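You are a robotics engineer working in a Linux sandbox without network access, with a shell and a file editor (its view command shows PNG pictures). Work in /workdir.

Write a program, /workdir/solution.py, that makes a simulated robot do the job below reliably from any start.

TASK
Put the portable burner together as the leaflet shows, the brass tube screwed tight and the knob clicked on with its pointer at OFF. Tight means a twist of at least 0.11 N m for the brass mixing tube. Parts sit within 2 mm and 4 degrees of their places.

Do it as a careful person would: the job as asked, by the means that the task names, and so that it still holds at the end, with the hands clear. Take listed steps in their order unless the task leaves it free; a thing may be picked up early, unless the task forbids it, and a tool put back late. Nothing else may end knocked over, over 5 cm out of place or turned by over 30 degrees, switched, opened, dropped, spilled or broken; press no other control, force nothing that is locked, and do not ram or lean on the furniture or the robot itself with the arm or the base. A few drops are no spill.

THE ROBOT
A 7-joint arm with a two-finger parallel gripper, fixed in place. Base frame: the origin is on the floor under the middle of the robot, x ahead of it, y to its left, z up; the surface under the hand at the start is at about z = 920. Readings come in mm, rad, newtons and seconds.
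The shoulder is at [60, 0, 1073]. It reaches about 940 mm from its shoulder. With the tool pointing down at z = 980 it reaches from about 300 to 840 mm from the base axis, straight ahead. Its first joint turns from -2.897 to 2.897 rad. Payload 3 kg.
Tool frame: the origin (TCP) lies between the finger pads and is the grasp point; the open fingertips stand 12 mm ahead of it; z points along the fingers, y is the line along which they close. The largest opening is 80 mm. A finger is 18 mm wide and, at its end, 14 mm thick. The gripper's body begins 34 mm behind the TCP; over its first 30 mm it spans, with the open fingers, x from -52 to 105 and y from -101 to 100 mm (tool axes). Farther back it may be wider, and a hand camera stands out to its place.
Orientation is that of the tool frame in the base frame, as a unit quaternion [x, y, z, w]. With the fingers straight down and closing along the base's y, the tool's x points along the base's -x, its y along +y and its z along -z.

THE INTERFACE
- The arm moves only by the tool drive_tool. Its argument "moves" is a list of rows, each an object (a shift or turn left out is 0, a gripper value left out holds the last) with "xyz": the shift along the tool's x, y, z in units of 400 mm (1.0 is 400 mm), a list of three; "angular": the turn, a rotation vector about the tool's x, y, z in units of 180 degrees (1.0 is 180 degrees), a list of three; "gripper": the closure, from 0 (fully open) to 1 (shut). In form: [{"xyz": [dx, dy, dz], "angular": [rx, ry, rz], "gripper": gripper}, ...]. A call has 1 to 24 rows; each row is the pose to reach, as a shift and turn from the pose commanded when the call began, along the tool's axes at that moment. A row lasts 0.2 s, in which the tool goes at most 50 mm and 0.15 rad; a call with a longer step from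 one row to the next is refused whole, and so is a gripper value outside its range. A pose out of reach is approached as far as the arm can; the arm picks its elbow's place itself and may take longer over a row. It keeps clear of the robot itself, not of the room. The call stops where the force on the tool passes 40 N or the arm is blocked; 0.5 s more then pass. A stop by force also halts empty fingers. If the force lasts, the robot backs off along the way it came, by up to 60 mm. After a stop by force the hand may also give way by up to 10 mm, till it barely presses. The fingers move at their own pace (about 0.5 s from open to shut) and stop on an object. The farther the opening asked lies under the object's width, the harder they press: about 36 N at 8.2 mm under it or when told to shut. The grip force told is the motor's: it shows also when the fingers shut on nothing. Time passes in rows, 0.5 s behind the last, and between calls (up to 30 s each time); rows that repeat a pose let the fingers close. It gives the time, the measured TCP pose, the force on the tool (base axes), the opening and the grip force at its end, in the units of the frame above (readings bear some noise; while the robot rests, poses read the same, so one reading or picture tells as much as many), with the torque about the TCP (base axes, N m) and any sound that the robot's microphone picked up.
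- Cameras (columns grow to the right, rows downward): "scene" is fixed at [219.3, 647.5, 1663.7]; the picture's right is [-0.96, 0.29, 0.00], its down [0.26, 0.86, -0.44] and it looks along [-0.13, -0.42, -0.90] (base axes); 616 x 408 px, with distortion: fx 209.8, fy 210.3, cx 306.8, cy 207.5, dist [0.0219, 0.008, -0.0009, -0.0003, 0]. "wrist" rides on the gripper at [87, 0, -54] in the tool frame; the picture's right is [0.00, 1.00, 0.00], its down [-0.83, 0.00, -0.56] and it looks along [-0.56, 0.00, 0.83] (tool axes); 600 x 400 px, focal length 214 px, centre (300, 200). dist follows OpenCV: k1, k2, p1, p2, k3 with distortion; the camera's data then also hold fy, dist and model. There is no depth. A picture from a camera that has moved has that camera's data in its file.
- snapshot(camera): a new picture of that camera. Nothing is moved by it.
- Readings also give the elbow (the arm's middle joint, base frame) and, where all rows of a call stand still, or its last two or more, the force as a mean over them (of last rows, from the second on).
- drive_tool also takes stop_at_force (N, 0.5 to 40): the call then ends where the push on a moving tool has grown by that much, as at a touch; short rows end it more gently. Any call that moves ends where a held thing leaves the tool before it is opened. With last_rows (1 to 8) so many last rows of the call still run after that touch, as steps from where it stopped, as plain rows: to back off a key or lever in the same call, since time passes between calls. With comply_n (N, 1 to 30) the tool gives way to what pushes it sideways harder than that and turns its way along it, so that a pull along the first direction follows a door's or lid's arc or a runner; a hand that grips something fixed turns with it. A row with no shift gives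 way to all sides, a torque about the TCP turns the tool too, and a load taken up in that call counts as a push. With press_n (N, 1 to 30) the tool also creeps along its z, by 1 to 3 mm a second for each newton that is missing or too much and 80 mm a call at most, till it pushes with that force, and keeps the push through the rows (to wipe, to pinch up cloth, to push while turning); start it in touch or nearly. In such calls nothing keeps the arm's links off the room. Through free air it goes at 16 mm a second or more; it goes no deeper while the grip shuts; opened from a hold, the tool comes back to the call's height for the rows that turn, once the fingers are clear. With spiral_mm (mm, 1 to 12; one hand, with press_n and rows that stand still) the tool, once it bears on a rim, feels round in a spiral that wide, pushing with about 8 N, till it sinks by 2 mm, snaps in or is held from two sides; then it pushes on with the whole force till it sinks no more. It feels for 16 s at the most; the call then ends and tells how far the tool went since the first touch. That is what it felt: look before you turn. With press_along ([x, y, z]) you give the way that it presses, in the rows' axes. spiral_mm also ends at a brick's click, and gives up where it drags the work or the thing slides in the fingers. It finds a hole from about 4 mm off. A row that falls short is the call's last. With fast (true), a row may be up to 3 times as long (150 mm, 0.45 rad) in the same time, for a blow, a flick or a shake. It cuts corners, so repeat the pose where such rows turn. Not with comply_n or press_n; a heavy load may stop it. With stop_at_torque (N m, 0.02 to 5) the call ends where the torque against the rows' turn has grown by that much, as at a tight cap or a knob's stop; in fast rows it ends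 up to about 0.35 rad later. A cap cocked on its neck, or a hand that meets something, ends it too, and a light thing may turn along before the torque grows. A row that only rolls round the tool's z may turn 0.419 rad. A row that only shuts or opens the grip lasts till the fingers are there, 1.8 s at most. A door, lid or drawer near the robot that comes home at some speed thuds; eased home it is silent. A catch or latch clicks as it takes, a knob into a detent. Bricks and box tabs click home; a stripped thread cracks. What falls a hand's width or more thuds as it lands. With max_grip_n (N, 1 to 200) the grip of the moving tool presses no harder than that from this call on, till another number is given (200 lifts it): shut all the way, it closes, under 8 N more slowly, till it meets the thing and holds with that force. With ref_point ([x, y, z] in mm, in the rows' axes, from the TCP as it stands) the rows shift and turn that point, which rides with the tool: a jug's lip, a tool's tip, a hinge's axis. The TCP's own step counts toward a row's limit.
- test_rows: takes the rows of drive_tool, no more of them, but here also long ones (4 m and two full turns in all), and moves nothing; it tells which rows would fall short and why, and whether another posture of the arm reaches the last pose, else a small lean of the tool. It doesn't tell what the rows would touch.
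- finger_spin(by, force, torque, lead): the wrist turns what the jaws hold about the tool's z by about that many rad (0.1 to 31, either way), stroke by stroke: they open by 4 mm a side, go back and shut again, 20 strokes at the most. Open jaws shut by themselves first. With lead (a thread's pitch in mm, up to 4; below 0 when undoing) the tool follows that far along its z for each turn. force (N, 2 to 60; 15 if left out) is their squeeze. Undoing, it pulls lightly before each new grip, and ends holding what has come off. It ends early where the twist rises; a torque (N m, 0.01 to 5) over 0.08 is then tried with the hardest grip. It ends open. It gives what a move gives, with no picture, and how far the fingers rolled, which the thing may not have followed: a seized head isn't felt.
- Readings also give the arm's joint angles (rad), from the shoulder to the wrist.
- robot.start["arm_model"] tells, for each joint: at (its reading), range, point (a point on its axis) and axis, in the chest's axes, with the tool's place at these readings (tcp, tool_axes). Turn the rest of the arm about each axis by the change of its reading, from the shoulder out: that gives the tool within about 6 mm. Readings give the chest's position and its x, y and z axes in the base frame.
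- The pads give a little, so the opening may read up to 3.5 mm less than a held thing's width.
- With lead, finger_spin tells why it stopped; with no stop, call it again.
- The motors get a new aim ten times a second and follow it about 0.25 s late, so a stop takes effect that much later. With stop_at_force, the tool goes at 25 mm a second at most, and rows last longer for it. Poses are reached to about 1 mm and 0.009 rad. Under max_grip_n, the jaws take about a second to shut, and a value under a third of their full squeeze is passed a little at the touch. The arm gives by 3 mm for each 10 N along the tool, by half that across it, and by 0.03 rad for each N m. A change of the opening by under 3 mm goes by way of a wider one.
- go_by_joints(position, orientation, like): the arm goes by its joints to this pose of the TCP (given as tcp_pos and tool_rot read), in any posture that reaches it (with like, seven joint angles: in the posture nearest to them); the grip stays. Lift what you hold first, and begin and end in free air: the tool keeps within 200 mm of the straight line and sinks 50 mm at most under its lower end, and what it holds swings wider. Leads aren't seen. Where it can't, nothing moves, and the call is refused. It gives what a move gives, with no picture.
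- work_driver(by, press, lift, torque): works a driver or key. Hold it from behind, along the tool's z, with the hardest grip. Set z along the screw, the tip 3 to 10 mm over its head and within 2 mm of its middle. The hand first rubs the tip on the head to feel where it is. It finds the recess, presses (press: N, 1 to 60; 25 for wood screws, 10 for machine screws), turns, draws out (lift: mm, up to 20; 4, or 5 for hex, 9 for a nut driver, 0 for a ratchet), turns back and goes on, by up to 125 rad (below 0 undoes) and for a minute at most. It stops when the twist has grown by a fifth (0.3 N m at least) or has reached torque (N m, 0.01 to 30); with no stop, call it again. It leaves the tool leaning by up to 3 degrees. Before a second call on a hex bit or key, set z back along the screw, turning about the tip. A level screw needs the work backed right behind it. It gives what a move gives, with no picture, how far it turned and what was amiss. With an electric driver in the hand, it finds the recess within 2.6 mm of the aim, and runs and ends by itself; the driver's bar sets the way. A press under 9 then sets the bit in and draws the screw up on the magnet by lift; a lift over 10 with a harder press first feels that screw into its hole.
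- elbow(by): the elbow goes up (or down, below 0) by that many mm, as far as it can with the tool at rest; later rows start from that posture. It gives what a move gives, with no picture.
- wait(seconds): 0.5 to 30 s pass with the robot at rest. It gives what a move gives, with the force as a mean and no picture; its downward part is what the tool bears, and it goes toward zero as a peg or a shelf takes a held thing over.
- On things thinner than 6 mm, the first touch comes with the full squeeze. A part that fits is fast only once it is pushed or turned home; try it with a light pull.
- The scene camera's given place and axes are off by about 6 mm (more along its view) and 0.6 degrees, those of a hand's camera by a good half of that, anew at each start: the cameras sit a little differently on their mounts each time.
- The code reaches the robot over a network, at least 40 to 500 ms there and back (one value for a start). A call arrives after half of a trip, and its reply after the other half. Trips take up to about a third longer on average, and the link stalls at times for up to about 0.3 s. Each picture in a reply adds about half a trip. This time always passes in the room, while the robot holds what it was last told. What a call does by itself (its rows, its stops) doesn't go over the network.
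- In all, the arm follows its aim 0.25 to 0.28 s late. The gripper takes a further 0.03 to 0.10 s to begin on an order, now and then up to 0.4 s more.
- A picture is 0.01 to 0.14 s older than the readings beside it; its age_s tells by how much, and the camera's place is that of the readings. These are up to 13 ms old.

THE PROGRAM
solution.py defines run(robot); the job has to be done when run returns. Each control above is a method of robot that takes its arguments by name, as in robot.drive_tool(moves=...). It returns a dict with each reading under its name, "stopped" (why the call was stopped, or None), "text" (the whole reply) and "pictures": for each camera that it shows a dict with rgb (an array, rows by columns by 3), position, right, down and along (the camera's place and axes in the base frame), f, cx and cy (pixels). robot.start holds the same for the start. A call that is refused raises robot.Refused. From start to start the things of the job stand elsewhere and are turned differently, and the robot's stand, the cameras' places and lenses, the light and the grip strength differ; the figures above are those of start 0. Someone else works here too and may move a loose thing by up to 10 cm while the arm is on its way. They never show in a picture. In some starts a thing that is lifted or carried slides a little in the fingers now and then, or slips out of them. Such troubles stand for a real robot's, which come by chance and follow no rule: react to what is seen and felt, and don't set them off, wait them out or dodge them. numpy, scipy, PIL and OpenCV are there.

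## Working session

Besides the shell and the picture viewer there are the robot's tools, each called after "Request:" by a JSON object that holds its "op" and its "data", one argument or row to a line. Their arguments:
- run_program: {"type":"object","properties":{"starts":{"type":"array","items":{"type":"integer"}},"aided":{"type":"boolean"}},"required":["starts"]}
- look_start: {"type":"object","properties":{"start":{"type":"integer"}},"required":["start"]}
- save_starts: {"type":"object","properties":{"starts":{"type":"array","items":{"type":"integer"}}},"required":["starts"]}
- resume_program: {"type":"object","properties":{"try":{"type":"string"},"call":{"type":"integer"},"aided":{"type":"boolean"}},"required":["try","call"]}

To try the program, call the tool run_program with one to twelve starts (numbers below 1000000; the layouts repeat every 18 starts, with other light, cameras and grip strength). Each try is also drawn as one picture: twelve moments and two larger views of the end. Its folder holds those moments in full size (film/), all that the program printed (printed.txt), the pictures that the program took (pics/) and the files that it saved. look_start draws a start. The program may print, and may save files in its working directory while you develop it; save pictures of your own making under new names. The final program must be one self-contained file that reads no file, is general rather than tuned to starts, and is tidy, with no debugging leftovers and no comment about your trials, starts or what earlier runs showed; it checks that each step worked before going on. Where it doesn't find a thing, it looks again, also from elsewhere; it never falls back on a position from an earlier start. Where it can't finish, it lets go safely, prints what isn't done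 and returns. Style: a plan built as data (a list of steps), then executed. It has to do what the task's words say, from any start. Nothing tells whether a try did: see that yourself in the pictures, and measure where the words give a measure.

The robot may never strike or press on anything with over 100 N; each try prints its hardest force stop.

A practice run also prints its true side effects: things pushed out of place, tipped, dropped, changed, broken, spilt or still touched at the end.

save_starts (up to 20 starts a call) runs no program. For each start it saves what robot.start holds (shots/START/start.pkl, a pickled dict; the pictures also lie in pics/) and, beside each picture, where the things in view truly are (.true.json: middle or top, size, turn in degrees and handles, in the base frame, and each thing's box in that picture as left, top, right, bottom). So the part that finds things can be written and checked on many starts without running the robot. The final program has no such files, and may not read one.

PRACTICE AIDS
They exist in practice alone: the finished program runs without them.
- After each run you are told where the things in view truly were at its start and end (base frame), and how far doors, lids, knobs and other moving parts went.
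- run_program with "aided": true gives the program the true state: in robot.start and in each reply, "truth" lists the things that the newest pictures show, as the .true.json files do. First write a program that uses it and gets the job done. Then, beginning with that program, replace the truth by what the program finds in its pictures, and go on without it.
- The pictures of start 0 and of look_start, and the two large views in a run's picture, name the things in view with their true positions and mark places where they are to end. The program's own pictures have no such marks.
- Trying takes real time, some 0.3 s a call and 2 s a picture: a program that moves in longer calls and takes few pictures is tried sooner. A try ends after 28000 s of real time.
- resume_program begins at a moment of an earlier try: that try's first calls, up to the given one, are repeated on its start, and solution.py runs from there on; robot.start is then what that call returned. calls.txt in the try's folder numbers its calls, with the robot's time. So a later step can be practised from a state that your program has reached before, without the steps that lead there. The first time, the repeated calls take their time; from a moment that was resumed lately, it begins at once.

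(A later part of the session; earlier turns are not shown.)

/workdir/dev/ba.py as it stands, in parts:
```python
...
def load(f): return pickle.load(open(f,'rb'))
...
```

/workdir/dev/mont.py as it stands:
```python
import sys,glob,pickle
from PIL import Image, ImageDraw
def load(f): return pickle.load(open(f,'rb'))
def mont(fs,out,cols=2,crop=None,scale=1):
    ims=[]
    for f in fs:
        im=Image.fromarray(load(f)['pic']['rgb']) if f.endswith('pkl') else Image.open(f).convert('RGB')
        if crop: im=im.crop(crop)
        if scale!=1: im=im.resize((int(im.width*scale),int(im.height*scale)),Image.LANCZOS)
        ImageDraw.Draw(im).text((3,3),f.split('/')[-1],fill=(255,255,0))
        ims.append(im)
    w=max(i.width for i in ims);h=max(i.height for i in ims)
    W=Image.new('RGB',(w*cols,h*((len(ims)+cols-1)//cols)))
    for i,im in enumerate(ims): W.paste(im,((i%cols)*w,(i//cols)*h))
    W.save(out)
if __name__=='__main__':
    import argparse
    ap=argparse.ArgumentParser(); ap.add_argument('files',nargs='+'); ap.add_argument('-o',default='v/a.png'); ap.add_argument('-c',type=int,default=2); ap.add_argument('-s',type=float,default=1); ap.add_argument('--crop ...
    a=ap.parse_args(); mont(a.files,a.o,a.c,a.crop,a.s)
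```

View /workdir/v/a.png

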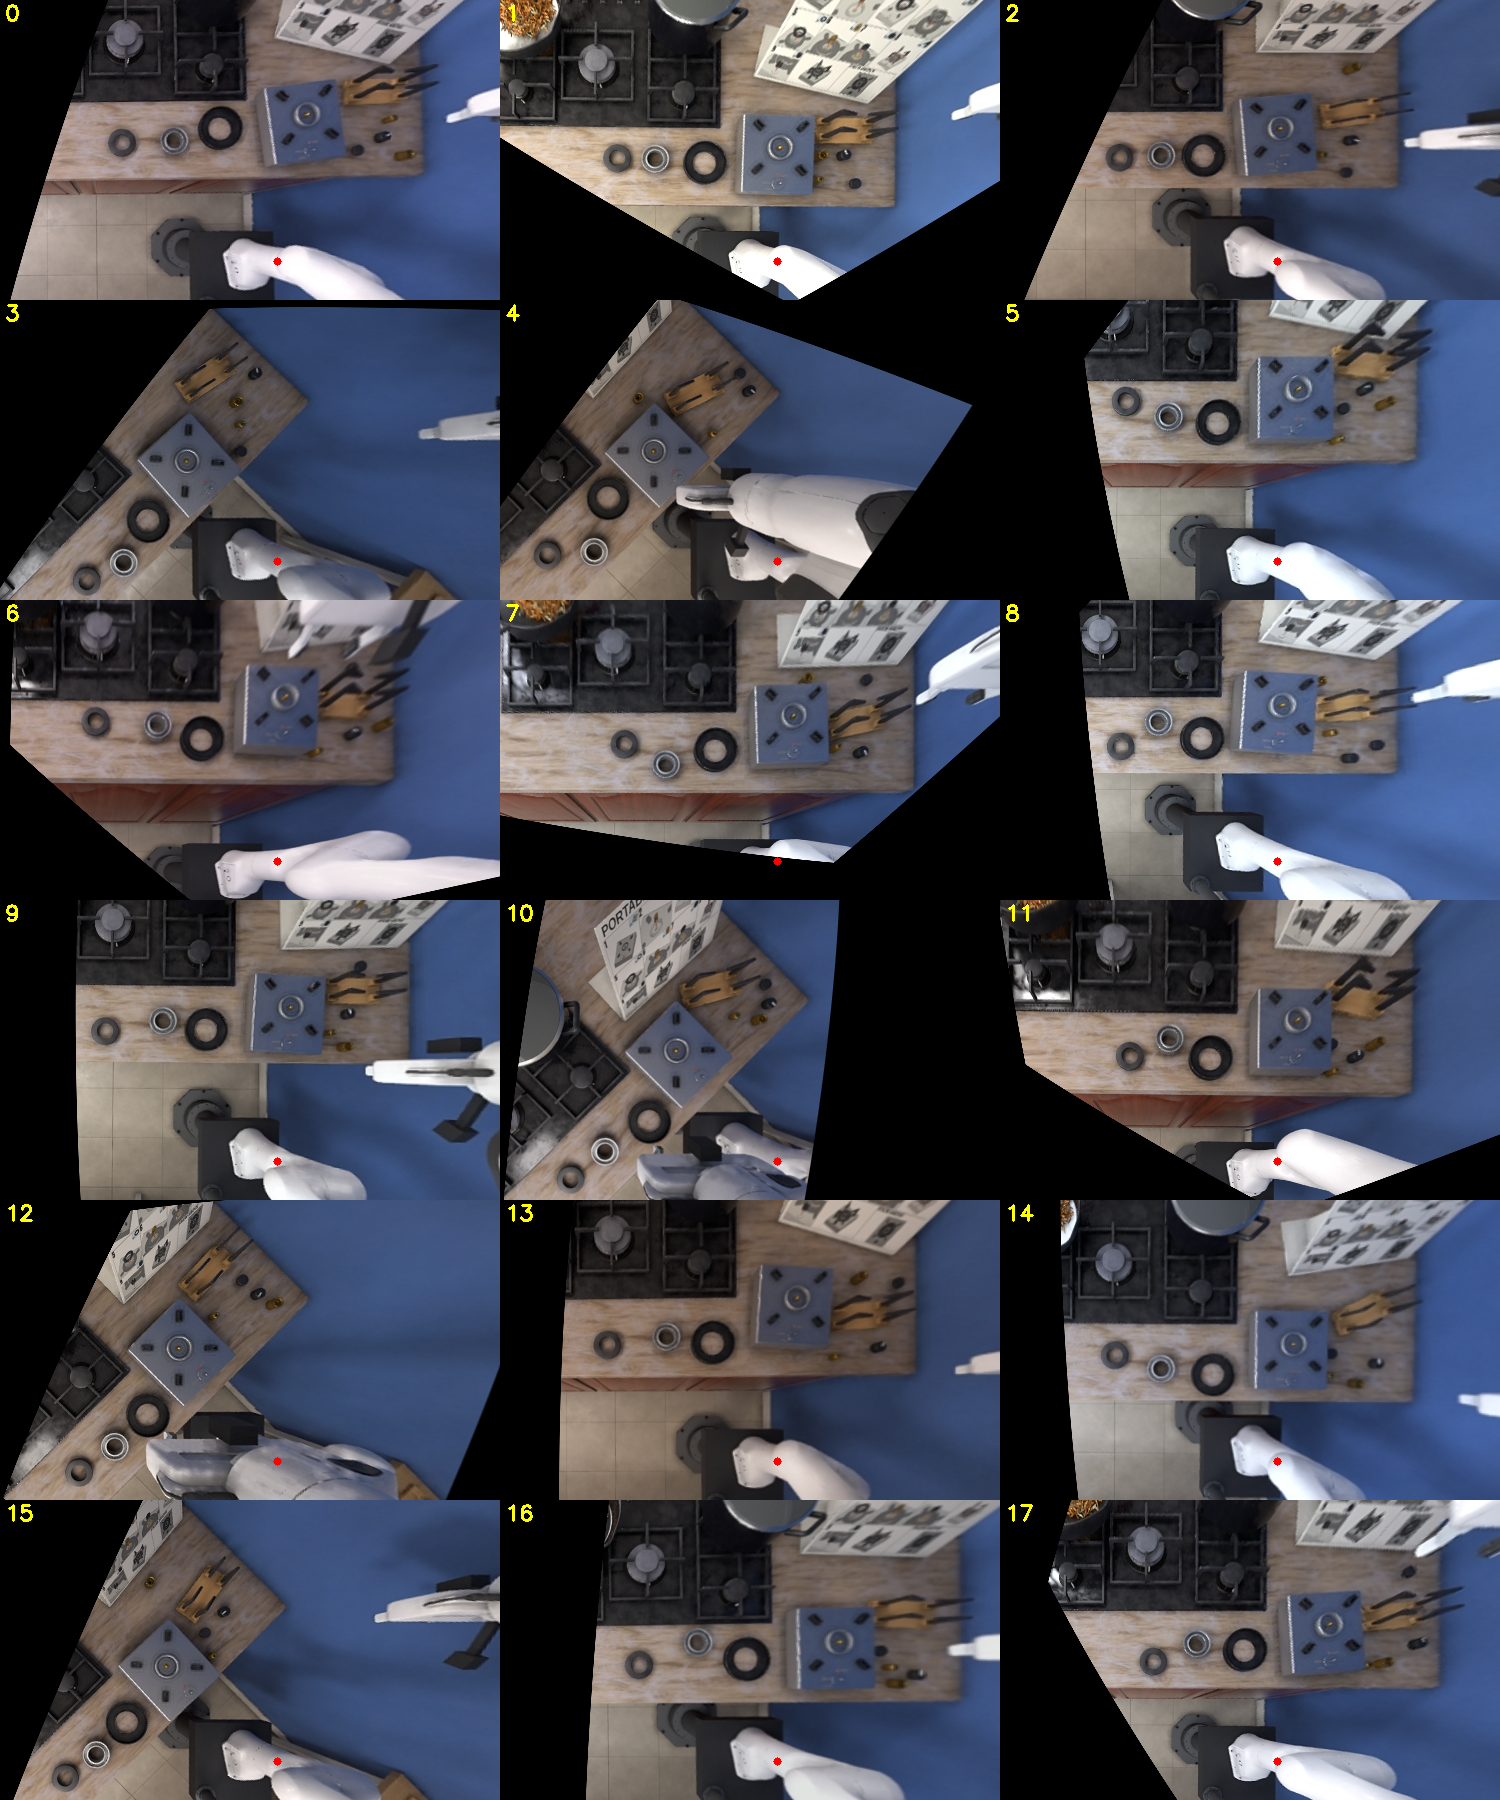

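```bash
cd /workdir; python3 - <<'EOF'
import pickle,numpy as np
from scipy.spatial.transform import Rotation as Rot
np.set_printoptions(suppress=True,linewidth=200)
for s in range(18):
    d=pickle.load(open(f'shots/{s}/start.pkl','rb')); p=d['pictures']['wrist']; R=Rot.from_quat(d['tool_rot']).as_matrix()
    print(s,(R.T@(p['position']-d['tcp_pos'])).round(2),(R.T@p['along']).round(4),(R.T@p['right']).round(4),p['f'],p['cx'],p['cy'], 'dist' in p)
EOF
cat > dev/base.py <<'EOF'
import numpy as np, pickle, math
from scipy.spatial.transform import Rotation as Rot
np.set_printoptions(suppress=True, linewidth=200)

def Rz(a):
    return Rot.from_euler('z', a, degrees=True).as_matrix()
DOWN = np.diag([-1.0, 1.0, -1.0])
CAM_P = np.array([86.5, 0, -53.7])
CAM_A = np.array([-0.56, 0, 0.83]); CAM_A /= np.linalg.norm(CAM_A)
def down(yaw, lean=0.0):
    return Rz(yaw) @ Rot.from_euler('y', -lean, degrees=True).as_matrix() @ DOWN

class Arm:
    def __init__(s, robot):
        s.r = robot; s.last = robot.start; s.n = 0
        s.take(robot.start); s.cp, s.cR = s.p.copy(), s.R.copy()
    def take(s, rep):
        s.last = rep
        s.p = np.array(rep['tcp_pos'], float); s.R = Rot.from_quat(rep['tool_rot']).as_matrix()
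        if rep['stopped'] or 'commanded pose is now' in rep['text']: s.cp, s.cR = s.p.copy(), s.R.copy()
        return rep
    def rows(s, p, R, step=45.0, turn=0.14, grip=None):
        d = s.cR.T @ (np.array(p, float) - s.cp)
        w = Rot.from_matrix(s.cR.T @ R).as_rotvec()
        n = max(1, int(np.ceil(max(np.linalg.norm(d) / step, np.linalg.norm(w) / turn))))
        out = []
        for i in range(1, min(n, 24) + 1):
            row = {'xyz': list(d * i / n / 400), 'angular': list(w * i / n / np.pi)}
            if grip is not None: row['gripper'] = grip
            out.append(row)
        return out, n <= 24
    def go(s, p, R=None, step=45.0, turn=0.14, grip=None, hold=0, **kw):
        R = s.cR if R is None else R
        for k in range(9):
            rows, whole = s.rows(p, R, step, turn, grip)
            if whole: rows = (rows + [rows[-1]] * hold)[:24]
            rep = s.r.drive_tool(moves=rows, **kw)
            s.cp = s.cp + s.cR @ np.array(rows[-1]['xyz']) * 400
            s.cR = s.cR @ Rot.from_rotvec(np.array(rows[-1]['angular']) * np.pi).as_matrix()
            s.take(rep)
            if whole or rep['stopped']: break
        if rep['stopped']: print('STOPPED', rep['stopped'])
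        return rep
    def grip(s, gap, n=1, **kw):
        return s.take(s.r.drive_tool(moves=[{'gripper': 1 - gap / 80}] * n, **kw))
    def wait(s, t=0.5):
        return s.take(s.r.wait(seconds=t))
    def err(s):
        return (s.p - s.cp).round(2), np.degrees(Rot.from_matrix(s.R @ s.cR.T).as_rotvec()).round(2)
    def snap(s, tag='', cam='wrist'):
        rep = s.r.snapshot(camera=cam)
        pic = rep['pictures'][cam]
        s.n += 1
        pickle.dump({'pic': pic, 'p': s.p, 'R': s.R, 'truth': rep.get('truth'), 'last': {k: v for k, v in s.last.items() if k != 'pictures'}}, open(f'snap_{s.n:03d}_{tag}.pkl', 'wb'))
        return rep
    def look(s, target, R, dist):
        p = np.array(target, float) - R @ CAM_A * dist - R @ CAM_P
        return s.go(p, R)
    def show(s, tag):
        r = s.last
        print(f"{tag:14s} t={r['clock']} p={s.p} err={s.err()} F={r['wrist_force']} M={r['moment']} gap={r['finger_gap']} g={r['grip_force']} q={r['joint angles']}")
EOF
cat > dev/e4.py <<'EOF'
def run(robot):
    a = Arm(robot)
    c = np.array([438, 34, 980.])
    def at(tag, p, yaw, lean, d):
        R = down(yaw, lean)
        q = np.array(p, float) - R @ CAM_A * d - R @ CAM_P
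        if a.p[2] < 1100 and np.linalg.norm(q[:2]-a.p[:2]) > 60: a.go([a.p[0], a.p[1], 1100])
        a.go([q[0], q[1], max(q[2], 1100)], R)
        a.go(q, R); a.show(tag)
        a.wait(0.5); a.show('  wait')
        if a.n < 4:
            a.wait(1); a.show('  wait')
            for k in range(3):
                a.go(a.cp + (q - a.p), R @ a.R.T @ a.cR, hold=2); a.show('  fix'); print('     left', (a.p - q).round(2), np.degrees(Rot.from_matrix(a.R @ R.T).as_rotvec()).round(2))
        a.snap(tag)
    at('c0', c, 0, -34, 210)
    at('c1', c, -80, -34, 170)
    at('c2', c, -80, 0, 160)
    at('c3', c + [20, 0, 0], 0, 0, 130)
    at('c4', c, 90, 0, 160)
    at('c5', c, 90, -34, 170)
    at('c6', c + [20, 0, 0], 170, 0, 130)
    at('c7', c + [-95, 5, 0], 170, 0, 130)
    at('c8', c + [-95, 5, 0], 90, 10, 125)
    at('c9', c + [-50, 75, 0], 45, 0, 130)
    at('c10', c + [90, 70, 0], 45, 0, 130)
    at('c11', c + [20, 0, 0], 0, 30, 100)
    at('drip', [419, 264, 928], 0, 35, 130)
    at('drip2', [419, 264, 928], 90, 0, 150)
    at('lcrown', [428, 441, 932], 45, 40, 100)
    at('lcrown2', [428, 441, 932], 130, 0, 130)
    at('capring', [431, 574, 927], 50, 40, 110)
    at('capring2', [431, 574, 927], 130, 0, 130)
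    at('scap', [351, -272, 927], -10, 35, 100)
    at('rest', [538, -229, 990], 0, 25, 150)
    at('rest2', [538, -229, 990], -90, 0, 170)
    at('rest3', [538, -229, 990], 0, -34, 200)
EOF
cat dev/base.py dev/e4.py > solution.py
```

```text
0 [ 86.    0.1 -53.7] [-0.5607 -0.0002  0.8281] [-0.0016  1.     -0.0008] 214.2 300.0 200.0 False
1 [ 86.1  -0.3 -53.8] [-0.5612  0.0009  0.8277] [ 0.0004  1.     -0.0009] 214.2 300.0 200.0 False
2 [ 86.5  -0.5 -53.6] [-0.5623  0.0006  0.8269] [ 0.0005  1.     -0.0004] 214.2 300.0 200.0 False
3 [ 86.8  -0.6 -53.8] [-0.5617  0.0013  0.8273] [ 0.0007  1.     -0.0012] 214.2 300.0 200.0 False
4 [ 86.5   0.2 -53.8] [-0.562   0.0004  0.8271] [ 0.0002  1.     -0.0004] 214.2 300.0 200.0 False
5 [ 86.3   0.2 -53.7] [-0.5621 -0.0009  0.8271] [0.     1.     0.0011] 214.2 300.0 200.0 False
6 [ 86.4   0.4 -53.8] [-0.5619  0.0006  0.8273] [-0.0008  1.     -0.0012] 214.2 300.0 200.0 False
7 [ 86.4   0.3 -53.9] [-0.5624  0.0007  0.8269] [ 0.0007  1.     -0.0004] 214.2 300.0 200.0 False
8 [ 84.9   0.2 -51.3] [-0.5607  0.0003  0.828 ] [0.0004 1.     0.    ] 214.2 300.0 200.0 False
9 [ 86.5  -0.4 -53.9] [-0.5615  0.0007  0.8274] [ 0.0004  1.     -0.0005] 214.2 300.0 200.0 False
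10 [ 86.5   0.  -53.8] [-0.5618  0.0006  0.8273] [0.0012 1.     0.0002] 214.2 300.0 200.0 False
11 [ 86.6   0.3 -53.8] [-0.5623  0.0003  0.827 ] [ 0.0005  1.     -0.0001] 214.2 300.0 200.0 False
12 [ 86.4   0.3 -53.9] [-0.5627 -0.0011  0.8266] [0.0002 1.     0.0016] 214.2 300.0 200.0 False
13 [ 86.4    0.57 -53.9 ] [-0.5621 -0.0014  0.8271] [-0.002   1.      0.0002] 214.2 300.0 200.0 False
14 [ 86.3  -0.5 -53.9] [-0.5613 -0.0002  0.8276] [-0.0009  1.     -0.0003] 214.2 300.0 200.0 False
15 [ 87.1   0.3 -53.8] [-0.5621  0.0009  0.8271] [-0.0002  1.     -0.0011] 214.2 300.0 200.0 False
16 [ 86.6  -0.1 -53.8] [-0.5637 -0.0011  0.826 ] [-0.0022  1.     -0.0001] 214.2 300.0 200.0 False
17 [ 86.6   0.3 -53.9] [-0.5621 -0.0002  0.8271] [0.0009 1.     0.0008] 214.2 300.0 200.0 False
```

Request:
{"op": "run_program", "data": {
  "starts": [1],
  "aided": true
}}

```text
start 1: the program ran to its end; ended at 160 s after 113 calls; force stops 0; side effects: none; picture: runs/006_start1/film.png
truly, at the start (base frame, mm): portable burner case middle [438.0, 34.0, 957.0], turned -92.0 degrees; drip ring middle [419.0, 264.0, 928.0], turned -80.0 degrees; large burner crown middle [428.0, 441.0, 932.0], turned 70.0 degrees; cap ring middle [431.0, 574.0, 927.0], turned 6.0 degrees; small burner crown middle [446.0, -144.0, 934.0], turned 121.0 degrees; small burner cap middle [351.0, -272.0, 927.0], turned -118.0 degrees; wok support finger middle [511.0, -173.0, 974.0], turned 90.0 degrees; wok support finger middle [565.0, -173.0, 974.0], turned 90.0 degrees; wok support finger middle [511.0, -284.0, 974.0], turned -90.0 degrees; wok support finger middle [565.0, -284.0, 974.0], turned -90.0 degrees; brass mixing tube middle [361.0, -135.0, 934.0], turned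 93.0 degrees; gas knob middle [451.0, -230.0, 931.0], turned -62.0 degrees; finger rest middle [538.0, -229.0, 932.0], turned -90.0 degrees; portable burner leaflet middle [779.0, -136.0, 1053.0], turned -103.0 degrees
truly, at the end (base frame, mm): portable burner case middle [438.0, 34.0, 957.0], turned -92.0 degrees; drip ring middle [419.0, 264.0, 928.0], turned -80.0 degrees; large burner crown middle [428.0, 441.0, 932.0], turned 70.0 degrees; cap ring middle [431.0, 574.0, 927.0], turned 6.0 degrees; small burner crown middle [446.0, -144.0, 934.0], turned 121.0 degrees; small burner cap middle [351.0, -272.0, 927.0], turned -118.0 degrees; wok support finger middle [511.0, -173.0, 974.0], turned 90.0 degrees; wok support finger middle [565.0, -173.0, 974.0], turned 90.0 degrees; wok support finger middle [511.0, -284.0, 974.0], turned -90.0 degrees; wok support finger middle [565.0, -284.0, 974.0], turned -90.0 degrees; brass mixing tube middle [361.0, -135.0, 934.0], turned 93.0 degrees; gas knob middle [451.0, -230.0, 931.0], turned -62.0 degrees; finger rest middle [538.0, -229.0, 932.0], turned -90.0 degrees; portable burner leaflet middle [779.0, -136.0, 1053.0], turned -103.0 degrees
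 gap=79.8 g=0.1 q=[-1.689, -0.412, 2.759, 2.119, 0.581, -0.049, -0.309]
  wait         t=126.4 p=[429.5 570.8 971.4] err=(array([ 1.69,  0.6 , -0.37]), array([ 0.08,  0.05, -0.11])) F=[1.2, 0.7, -0.4] M=[-0.01, -0.01, 0.03] gap=79.8 g=0.1 q=[-1.686, -0.41, 2.754, 2.119, 0.579, -0.045, -0.307]
capring2       t=131.1 p=[423.2 585.3 981.7] err=(array([1.06, 0.74, 0.63]), array([ 0.05,  0.1 , -0.05])) F=[0.0, -0.4, 0.3] M=[0.04, 0.03, 0.01] gap=79.8 g=0.0 q=[-1.576, -0.625, 2.447, 1.562, 0.433, 1.112, -1.497]
  wait         t=132.4 p=[423.1 585.3 981.4] err=(array([0.96, 0.74, 0.33]), array([ 0.05,  0.1 , -0.05])) F=[0.2, 0.4, 0.3] M=[-0.01, 0.04, 0.0] gap=79.8 g=0.1 q=[-1.576, -0.625, 2.447, 1.564, 0.433, 1.11, -1.497]
scap           t=140.5 p=[ 359.5 -273.6  992.7] err=(array([ 0.33, -0.16, 24.25]), array([ 0.11, -0.17,  0.06])) F=[-0.1, 0.5, -0.5] M=[0.02, 0.01, -0.02] gap=79.8 g=0.0 q=[-2.854, 1.351, 1.733, 2.82, -1.459, 0.808, 0.195]
  wait         t=141.7 p=[ 359.5 -273.8  992.8] err=(array([ 0.33, -0.36, 24.35]), array([ 0.12, -0.06,  0.06])) F=[0.1, -0.2, 0.0] M=[0.02, 0.01, 0.0] gap=79.8 g=0.0 q=[-2.852, 1.351, 1.733, 2.82, -1.457, 0.81, 0.195]
rest           t=146.2 p=[ 511.  -228.8 1080. ] err=(array([ 0.49,  0.2 , 24.87]), array([ 0.14, -0.07, -0.09])) F=[-0.6, -0.1, 0.4] M=[0.0, -0.03, 0.0] gap=79.8 g=0.1 q=[-2.265, 1.047, 1.909, 2.409, -1.07, 0.962, 0.218]
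  wait         t=147.5 p=[ 510.7 -228.7 1079.9] err=(array([ 0.19,  0.3 , 24.77]), array([ 0.27, -0.07, -0.17])) F=[-0.3, -0.8, 0.6] M=[0.04, 0.01, -0.01] gap=79.8 g=0.0 q=[-2.265, 1.047, 1.909, 2.409, -1.07, 0.962, 0.218]
rest2          t=152.0 p=[ 538.9 -219.  1100.8] err=(array([ 0.9 ,  1.42, 23.58]), array([ 0.08, -0.08,  0.16])) F=[0.4, -0.5, -0.1] M=[-0.01, 0.0, -0.02] gap=79.8 g=0.0 q=[-2.089, 0.468, 1.82, 2.068, -0.48, 1.236, 1.499]
  wait         t=153.2 p=[ 538.8 -219.2 1101.1] err=(array([ 0.8 ,  1.22, 23.88]), array([ 0.16, -0.  ,  0.16])) F=[-0.9, -0.1, 0.6] M=[0.07, 0.0, 0.01] gap=79.8 g=0.0 q=[-2.087, 0.468, 1.82, 2.066, -0.48, 1.239, 1.499]
rest3          t=157.8 p=[ 579.9 -228.8 1121.2] err=(array([ 0.24,  0.2 , 24.09]), array([-0.14,  0.19, -0.08])) F=[-0.3, -0.3, 0.8] M=[0.02, -0.04, 0.0] gap=79.8 g=0.0 q=[-1.122, 0.843, 1.325, 1.243, -0.782, 2.21, 0.054]
  wait         t=159.1 p=[ 579.9 -228.9 1121.4] err=(array([ 0.24,  0.1 , 24.29]), array([-0.14,  0.19, -0.08])) F=[0.6, -0.5, -0.3] M=[-0.01, -0.03, -0.01] gap=79.8 g=0.1 q=[-1.122, 0.843, 1.325, 1.241, -0.78, 2.21, 0.054]
```

```bash
cd /workdir; cut -c1-215 runs/006_start1/printed.txt | sed 's/array//g; s/gap=.* q=/q=/; s/M=\[[^]]*\]//' | head -90; python3 dev/ba.py runs/006_start1
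```

```text
c0             t=3.1 p=[ 479.6   33.7 1097.7] err=(([-0.06, -0.3 ,  0.59]), ([-0.03, -0.17, -0.11])) F=[0.0, -0.6, -0.3]  q=[-0.229, -0.019, 0.288, 1.984, 0.04, 1.765, 0.
  wait         t=4.4 p=[ 479.6   33.7 1097.8] err=(([-0.06, -0.3 ,  0.69]), ([-0.03, -0.17, -0.11])) F=[-0.6, 0.1, -0.7]  q=[-0.229, -0.019, 0.288, 1.984, 0.04, 1.765, 0.
  wait         t=6.2 p=[ 479.6   33.7 1097.8] err=(([-0.06, -0.3 ,  0.69]), ([-0.03, -0.17, -0.11])) F=[0.7, -0.9, 0.6]  q=[-0.229, -0.019, 0.288, 1.984, 0.04, 1.765, 0.05
  fix          t=7.6 p=[ 480.1   34.6 1096.8] err=(([0.39, 0.3 , 0.38]), ([-0.07, -0.35, -0.22])) F=[-0.6, 0.1, 0.1]  q=[-0.227, -0.017, 0.288, 1.984, 0.04, 1.763, 0.058]
     left [ 0.44  0.6  -0.31] [-0.03 -0.17 -0.11]
  fix          t=9.0 p=[ 479.6   33.8 1096.6] err=(([ 0.33,  0.1 , -0.13]), ([ 0.15, -0.05, -0.29])) F=[0.2, 0.5, -0.1]  q=[-0.229, -0.014, 0.286, 1.981, 0.042, 1.77, 0
     left [-0.06 -0.2  -0.51] [ 0.22  0.3  -0.07]
  fix          t=10.4 p=[ 479.5   33.9 1097.8] err=(([0.18, 0.  , 0.56]), ([ 0.14, -0.22,  0.08])) F=[0.6, 0.1, -0.3]  q=[-0.227, -0.019, 0.288, 1.984, 0.035, 1.765, 0.0
     left [-0.16 -0.1   0.69] [-0.01 -0.17  0.36]
c1             t=14.8 p=[ 444.6   -7.3 1056.8] err=(([-0.63, -0.27, -0.31]), ([0.1 , 0.19, 0.24])) F=[-0.2, 0.5, 0.1]  q=[-0.445, -0.335, 0.169, 2.473, 0.593, 1.351, 0
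  wait         t=16.1 p=[ 444.6   -7.4 1056.8] err=(([-0.63, -0.37, -0.31]), ([-0.08,  0.2 ,  0.16])) F=[-0.1, 0.0, -0.1]  q=[-0.445, -0.337, 0.169, 2.473, 0.592, 1.34
  wait         t=17.9 p=[ 444.6   -7.4 1056.8] err=(([-0.63, -0.37, -0.31]), ([-0.08,  0.2 ,  0.16])) F=[0.0, -0.5, -0.2]  q=[-0.445, -0.337, 0.169, 2.473, 0.592, 1.349,
  fix          t=19.2 p=[ 445.3   -7.4 1056.4] err=(([-0.57, -0.74, -1.02]), ([-0.01,  0.12,  0.14])) F=[0.0, -0.8, 0.0]  q=[-0.445, -0.339, 0.169, 2.477, 0.597, 1.344
     left [ 0.07 -0.37 -0.71] [ 0.07 -0.08 -0.02]
  fix          t=20.6 p=[ 445.9   -6.8 1057.5] err=(([ 0.1 , -0.52, -0.63]), ([0.07, 0.04, 0.12])) F=[0.1, 0.4, -0.6]  q=[-0.443, -0.339, 0.169, 2.475, 0.597, 1.346, 0.866
     left [0.67 0.23 0.39] [ 0.07 -0.08 -0.02]
  fix          t=22.0 p=[ 445.2   -6.1 1057.5] err=(([ 0.06,  0.41, -0.24]), ([ 0.14, -0.03,  0.1 ])) F=[0.3, -1.2, 0.4]  q=[-0.443, -0.342, 0.169, 2.477, 0.599, 1.346, 0.
     left [-0.03  0.93  0.39] [ 0.07 -0.08 -0.02]
c2             t=25.2 p=[ 437.    37.  1059.2] err=(([-0.48,  0.06,  0.27]), ([ 0.18, -0.15, -0.02])) F=[-0.6, 0.6, 1.0]  q=[-0.422, -0.578, 0.485, 2.604, 0.298, 1.077,
  wait         t=26.5 p=[ 437.1   36.8 1059.2] err=(([-0.38, -0.14,  0.27]), ([ 0.26, -0.22, -0.02])) F=[0.7, -0.6, 0.4]  q=[-0.422, -0.578, 0.485, 2.604, 0.298, 1.075
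  wait         t=28.2 p=[ 437.1   36.9 1059.2] err=(([-0.38, -0.04,  0.27]), ([ 0.26, -0.22, -0.02])) F=[0.3, -0.4, 0.2]  q=[-0.422, -0.578, 0.485, 2.604, 0.298, 1.075,
  fix          t=29.6 p=[ 438.8   36.8 1058.3] err=(([ 0.94, -0.19, -0.37]), ([ 0.01, -0.16, -0.04])) F=[0.2, -0.9, -0.8]  q=[-0.426, -0.569, 0.492, 2.599, 0.29, 1.075, 
     left [ 1.32 -0.14 -0.63] [-0.25  0.06 -0.02]
  fix          t=31.0 p=[ 436.5   36.7 1059.1] err=(([-0.04, -0.43, -0.2 ]), ([-0.24, -0.1 , -0.07])) F=[-0.2, -0.1, -0.9]  q=[-0.422, -0.579, 0.489, 2.602, 0.291, 1.08, 
     left [-0.98 -0.24  0.17] [-0.25  0.06 -0.02]
  fix          t=32.4 p=[ 437.7   37.4 1059. ] err=(([ 0.18,  0.03, -0.14]), ([ 0.24,  0.1 , -0.09])) F=[0.3, -0.5, 0.1]  q=[-0.422, -0.569, 0.485, 2.597, 0.297, 1.082, 1
     left [0.22 0.46 0.07] [ 0.47  0.2  -0.02]
c3             t=36.7 p=[ 472.1   34.  1034.2] err=(([0.31, 0.  , 0.13]), ([-0.  ,  0.23, -0.  ])) F=[0.1, 0.3, 0.3]  q=[-0.202, -0.375, 0.278, 2.55, 0.124, 0.96, -0.016
  wait         t=38.0 p=[ 471.9   34.  1034.2] err=(([0.11, 0.  , 0.13]), ([ 0.11,  0.11, -0.  ])) F=[-0.6, -0.9, -0.1]  q=[-0.202, -0.375, 0.278, 2.552, 0.124, 0.958, -0
  wait         t=39.8 p=[ 471.9   34.  1034.2] err=(([0.11, 0.  , 0.13]), ([ 0.11,  0.11, -0.  ])) F=[0.2, 0.0, 0.5]  q=[-0.202, -0.375, 0.278, 2.552, 0.124, 0.958, -0.
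  fix          t=41.1 p=[ 471.9   34.  1034.2] err=(([0.22, 0.  , 0.27]), ([ 0.23,  0.23, -0.  ])) F=[-0.6, 0.1, 0.4]  q=[-0.202, -0.375, 0.278, 2.552, 0.124, 0.958, -0.0
     left [0.11 0.   0.13] [0.11 0.11 0.  ]
  fix          t=42.5 p=[ 471.7   34.2 1033.4] err=(([ 0.13,  0.2 , -0.4 ]), ([ 0.  , -0.11,  0.  ])) F=[-0.2, 0.2, 1.0]  q=[-0.202, -0.379, 0.279, 2.559, 0.122, 0.946,
     left [-0.09  0.2  -0.67] [-0.23 -0.34  0.  ]
  fix          t=44.0 p=[ 471.9   34.  1034.6] err=(([0.24, 0.2 , 0.14]), ([ 0.11,  0.  , -0.  ])) F=[-0.1, 0.9, -0.6]  q=[-0.202, -0.375, 0.278, 2.552, 0.124, 0.958, -0
     left [0.11 0.   0.53] [0.11 0.11 0.  ]
c4             t=48.6 p=[ 438.1   30.4 1060. ] err=(([ 0.1 , -0.61,  1.07]), ([-0.  ,  0.  , -0.16])) F=[-0.7, 0.1, -0.2]  q=[0.099, -0.51, -0.019, 2.608, -0.01, 1.042,
  wait         t=50.0 p=[ 438.    31.2 1059.7] err=(([0.  , 0.19, 0.77]), ([-0.  , -0.16, -0.16])) F=[-1.1, 0.2, 0.8]  q=[0.101, -0.51, -0.017, 2.609, -0.01, 1.042, -1.4
c5             t=53.1 p=[ 438.7   75.2 1057.3] err=(([ 0.7 , -0.46,  0.19]), ([-0.05, -0.2 , -0.11])) F=[-0.1, 0.2, 0.0]  q=[0.024, -0.365, 0.389, 2.491, -0.438, 1.253, 
  wait         t=54.4 p=[ 438.5   75.2 1057.4] err=(([ 0.5 , -0.46,  0.29]), ([ 0.05, -0.26, -0.01])) F=[0.7, 0.0, 0.3]  q=[0.024, -0.365, 0.387, 2.492, -0.436, 1.251, -
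c6             t=58.9 p=[ 444.2   36.7 1034.1] err=(([-0.22,  0.31,  0.03]), ([-0.11,  0.01, -0.1 ])) F=[-0.8, 0.6, 0.6]  q=[0.377, -0.468, -0.276, 2.63, -0.15, 0.97, -2.
  wait         t=60.2 p=[ 444.4   36.7 1034.4] err=(([-0.02,  0.31,  0.33]), ([-0.11,  0.01, -0.1 ])) F=[0.4, -0.4, -0.4]  q=[0.377, -0.469, -0.274, 2.63, -0.15, 0.97, -2
c7             t=64.5 p=[ 329.9   41.9 1034.4] err=(([0.48, 0.51, 0.33]), ([-0.1 ,  0.12, -0.1 ])) F=[0.1, -1.5, -0.4]  q=[0.323, -0.911, -0.171, 2.918, -0.15, 1.134, -2.
  wait         t=65.7 p=[ 329.9   41.9 1034.7] err=(([0.48, 0.51, 0.63]), ([-0.11,  0.01, -0.1 ])) F=[0.1, -1.2, -0.3]  q=[0.323, -0.913, -0.169, 2.918, -0.15, 1.133, -2.
c8             t=70.4 p=[ 342.1   47.  1031.8] err=(([-0.9 ,  0.33, -0.24]), ([-0.02,  0.22,  0.26])) F=[0.5, 1.1, 1.0]  q=[0.031, -0.848, 0.038, 2.906, 0.229, 1.087, -1.
  wait         t=71.7 p=[ 342.2   46.9 1032.2] err=(([-0.8 ,  0.23,  0.16]), ([-0.1 ,  0.14,  0.26])) F=[0.3, 0.5, 0.0]  q=[0.03, -0.85, 0.038, 2.906, 0.229, 1.087, -1.
c9             t=76.6 p=[ 398.   119.5 1034.2] err=(([0.25, 0.75, 0.13]), ([ 0.15, -0.06,  0.03])) F=[0.4, 0.5, -1.1]  q=[-0.155, -0.616, 0.483, 2.698, 0.323, 1.026, -0.70
  wait         t=77.9 p=[ 397.8  119.3 1033.4] err=(([ 0.05,  0.55, -0.67]), ([ 0.15, -0.06,  0.03])) F=[-0.5, -0.9, 0.0]  q=[-0.155, -0.616, 0.483, 2.702, 0.325, 1.023, 
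c10            t=83.8 p=[ 539.4  113.3 1033.6] err=(([ 1.65, -0.45, -0.47]), ([ 0.26, -0.02,  0.03])) F=[-0.2, -0.2, -0.1]  q=[-0.284, -0.138, 0.504, 2.313, 0.086, 0.9
  wait         t=85.1 p=[ 539.4  113.4 1033.7] err=(([ 1.65, -0.35, -0.37]), ([ 0.26, -0.02,  0.03])) F=[-0.2, 1.4, -0.1]  q=[-0.284, -0.138, 0.504, 2.313, 0.086, 0.951, -0
c11            t=90.0 p=[ 470.7   33.2 1020.6] err=(([ 0.82, -0.8 ,  0.03]), ([ 0.03, -0.02, -0.11])) F=[-0.2, -1.0, -0.5]  q=[-0.255, -0.546, 0.475, 2.904, 0.557, 0.24
  wait         t=91.3 p=[ 470.7   33.1 1020.7] err=(([ 0.82, -0.9 ,  0.13]), ([ 0.03,  0.09, -0.11])) F=[1.2, 0.7, 0.5]  q=[-0.257, -0.548, 0.475, 2.904, 0.555, 0.251, -0
drip           t=96.3 p=[400.1 264.7 980.5] err=(([0.81, 0.7 , 0.3 ]), ([ 0.14, -0.17, -0.07])) F=[-0.2, -0.1, 0.9]  q=[-0.276, -0.627, 1.22, 2.848, 0.49, 0.176, 0.518]
  wait         t=97.6 p=[400.4 264.6 981. ] err=(([1.11, 0.6 , 0.8 ]), ([ 0.14, -0.17, -0.07])) F=[0.3, 0.5, 0.0]  q=[-0.274, -0.627, 1.216, 2.848, 0.49, 0.178, 0.515]
drip2          t=102.8 p=[418.9 266.  999.6] err=(([-0.1 , -0.6 ,  0.96]), ([-0.  , -0.16,  0.  ])) F=[-0.1, 0.2, 0.3]  q=[0.192, -0.227, 0.445, 2.499, 0.129, 0.852, -1.0
  wait         t=104.1 p=[419.  266.1 999.4] err=(([ 0.  , -0.5 ,  0.76]), ([ 0.08, -0.08,  0.  ])) F=[0.0, -0.1, 0.3]  q=[0.192, -0.227, 0.445, 2.499, 0.129, 0.85, -1.0
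lcrown         t=110.8 p=[432.  445.2 974. ] err=(([ 0.71,  0.91, -0.02]), ([ 0.  , -0.01,  0.05])) F=[-1.2, 0.3, -0.3]  q=[-1.658, -0.166, 2.52, 2.508, -0.099, -0.199, 0
  wait         t=112.1 p=[431.8 445.1 974.1] err=(([0.51, 0.81, 0.08]), ([ 0.  , -0.01,  0.05])) F=[-0.5, 0.3, 0.2]  q=[-1.658, -0.164, 2.522, 2.508, -0.101, -0.197, 0.223
lcrown2        t=117.7 p=[419.9 451.1 986.9] err=(([ 0.76, -0.46,  0.83]), ([-0.06,  0.15, -0.16])) F=[0.5, -0.4, 1.0]  q=[-1.534, -0.243, 2.402, 2.059, 0.208, 0.915, -1
  wait         t=119.0 p=[419.6 451.2 986.9] err=(([ 0.46, -0.36,  0.83]), ([-0.16,  0.2 , -0.16])) F=[0.7, -0.5, 0.0]  q=[-1.534, -0.241, 2.402, 2.059, 0.206, 0.915, -1
capring        t=125.2 p=[429.5 571.  971.1] err=(([ 1.69,  0.8 , -0.67]), ([ 0.18,  0.1 , -0.07])) F=[-0.7, 0.5, 0.2]  q=[-1.689, -0.412, 2.759, 2.119, 0.581, -0.049, -0
  wait         t=126.4 p=[429.5 570.8 971.4] err=(([ 1.69,  0.6 , -0.37]), ([ 0.08,  0.05, -0.11])) F=[1.2, 0.7, -0.4]  q=[-1.686, -0.41, 2.754, 2.119, 0.579, -0.045, -
capring2       t=131.1 p=[423.2 585.3 981.7] err=(([1.06, 0.74, 0.63]), ([ 0.05,  0.1 , -0.05])) F=[0.0, -0.4, 0.3]  q=[-1.576, -0.625, 2.447, 1.562, 0.433, 1.112, -1.497
  wait         t=132.4 p=[423.1 585.3 981.4] err=(([0.96, 0.74, 0.33]), ([ 0.05,  0.1 , -0.05])) F=[0.2, 0.4, 0.3]  q=[-1.576, -0.625, 2.447, 1.564, 0.433, 1.11, -1.497]
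scap           t=140.5 p=[ 359.5 -273.6  992.7] err=(([ 0.33, -0.16, 24.25]), ([ 0.11, -0.17,  0.06])) F=[-0.1, 0.5, -0.5]  q=[-2.854, 1.351, 1.733, 2.82, -1.459, 0.808,
  wait         t=141.7 p=[ 359.5 -273.8  992.8] err=(([ 0.33, -0.36, 24.35]), ([ 0.12, -0.06,  0.06])) F=[0.1, -0.2, 0.0]  q=[-2.852, 1.351, 1.733, 2.82, -1.457, 0.81, 0.1
rest           t=146.2 p=[ 511.  -228.8 1080. ] err=(([ 0.49,  0.2 , 24.87]), ([ 0.14, -0.07, -0.09])) F=[-0.6, -0.1, 0.4]  q=[-2.265, 1.047, 1.909, 2.409, -1.07, 0.962, 0
  wait         t=147.5 p=[ 510.7 -228.7 1079.9] err=(([ 0.19,  0.3 , 24.77]), ([ 0.27, -0.07, -0.17])) F=[-0.3, -0.8, 0.6]  q=[-2.265, 1.047, 1.909, 2.409, -1.07, 0.962,
rest2          t=152.0 p=[ 538.9 -219.  1100.8] err=(([ 0.9 ,  1.42, 23.58]), ([ 0.08, -0.08,  0.16])) F=[0.4, -0.5, -0.1]  q=[-2.089, 0.468, 1.82, 2.068, -0.48, 1.236, 
  wait         t=153.2 p=[ 538.8 -219.2 1101.1] err=(([ 0.8 ,  1.22, 23.88]), ([ 0.16, -0.  ,  0.16])) F=[-0.9, -0.1, 0.6]  q=[-2.087, 0.468, 1.82, 2.066, -0.48, 1.239, 1.
rest3          t=157.8 p=[ 579.9 -228.8 1121.2] err=(([ 0.24,  0.2 , 24.09]), ([-0.14,  0.19, -0.08])) F=[-0.3, -0.3, 0.8]  q=[-1.122, 0.843, 1.325, 1.243, -0.782, 2.21, 
  wait         t=159.1 p=[ 579.9 -228.9 1121.4] err=(([ 0.24,  0.1 , 24.29]), ([-0.14,  0.19, -0.08])) F=[0.6, -0.5, -0.3]  q=[-1.122, 0.843, 1.325, 1.241, -0.78, 2.21
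1839
[ 0.215  1.471 -0.295 -0.049 -0.389  0.026] [0.4838516  0.91766063 4.34301884] 3.978727679178466
1839
[ 0.168  1.504 -0.874 -0.031 -0.381  0.026  0.283] [0.46031313 0.91056159 4.33981229] 3.978727679178466
[ 86.49749935  -0.25140504 -53.98712255] [-5.616e-01  5.000e-04  8.274e-01] 0.13
[ 86.57364658   0.33744976 -53.97165779] [-5.622e-01 -5.000e-04  8.270e-01] 0.129
[ 86.19038516   0.34606883 -54.05319363] [-5.618e-01 -5.000e-04  8.272e-01] 0.139
[ 86.30762778  -0.09237222 -53.72778474] [-5.614e-01 -5.000e-04  8.276e-01] 0.119
[ 86.89971952  -0.29830189 -53.89971952] [-0.5623  0.0026  0.8269] 0.13
```

```bash
cd /workdir; python3 dev/mont.py runs/006_start1/snap_00[1-9]*.pkl runs/006_start1/snap_01[0-2]*.pkl -o v/a.png -c 3;  python3 dev/mont.py runs/006_start1/snap_01[3-9]*.pkl runs/006_start1/snap_02*.pkl -o v/b.png -c 3
```

```text
(no output)
```

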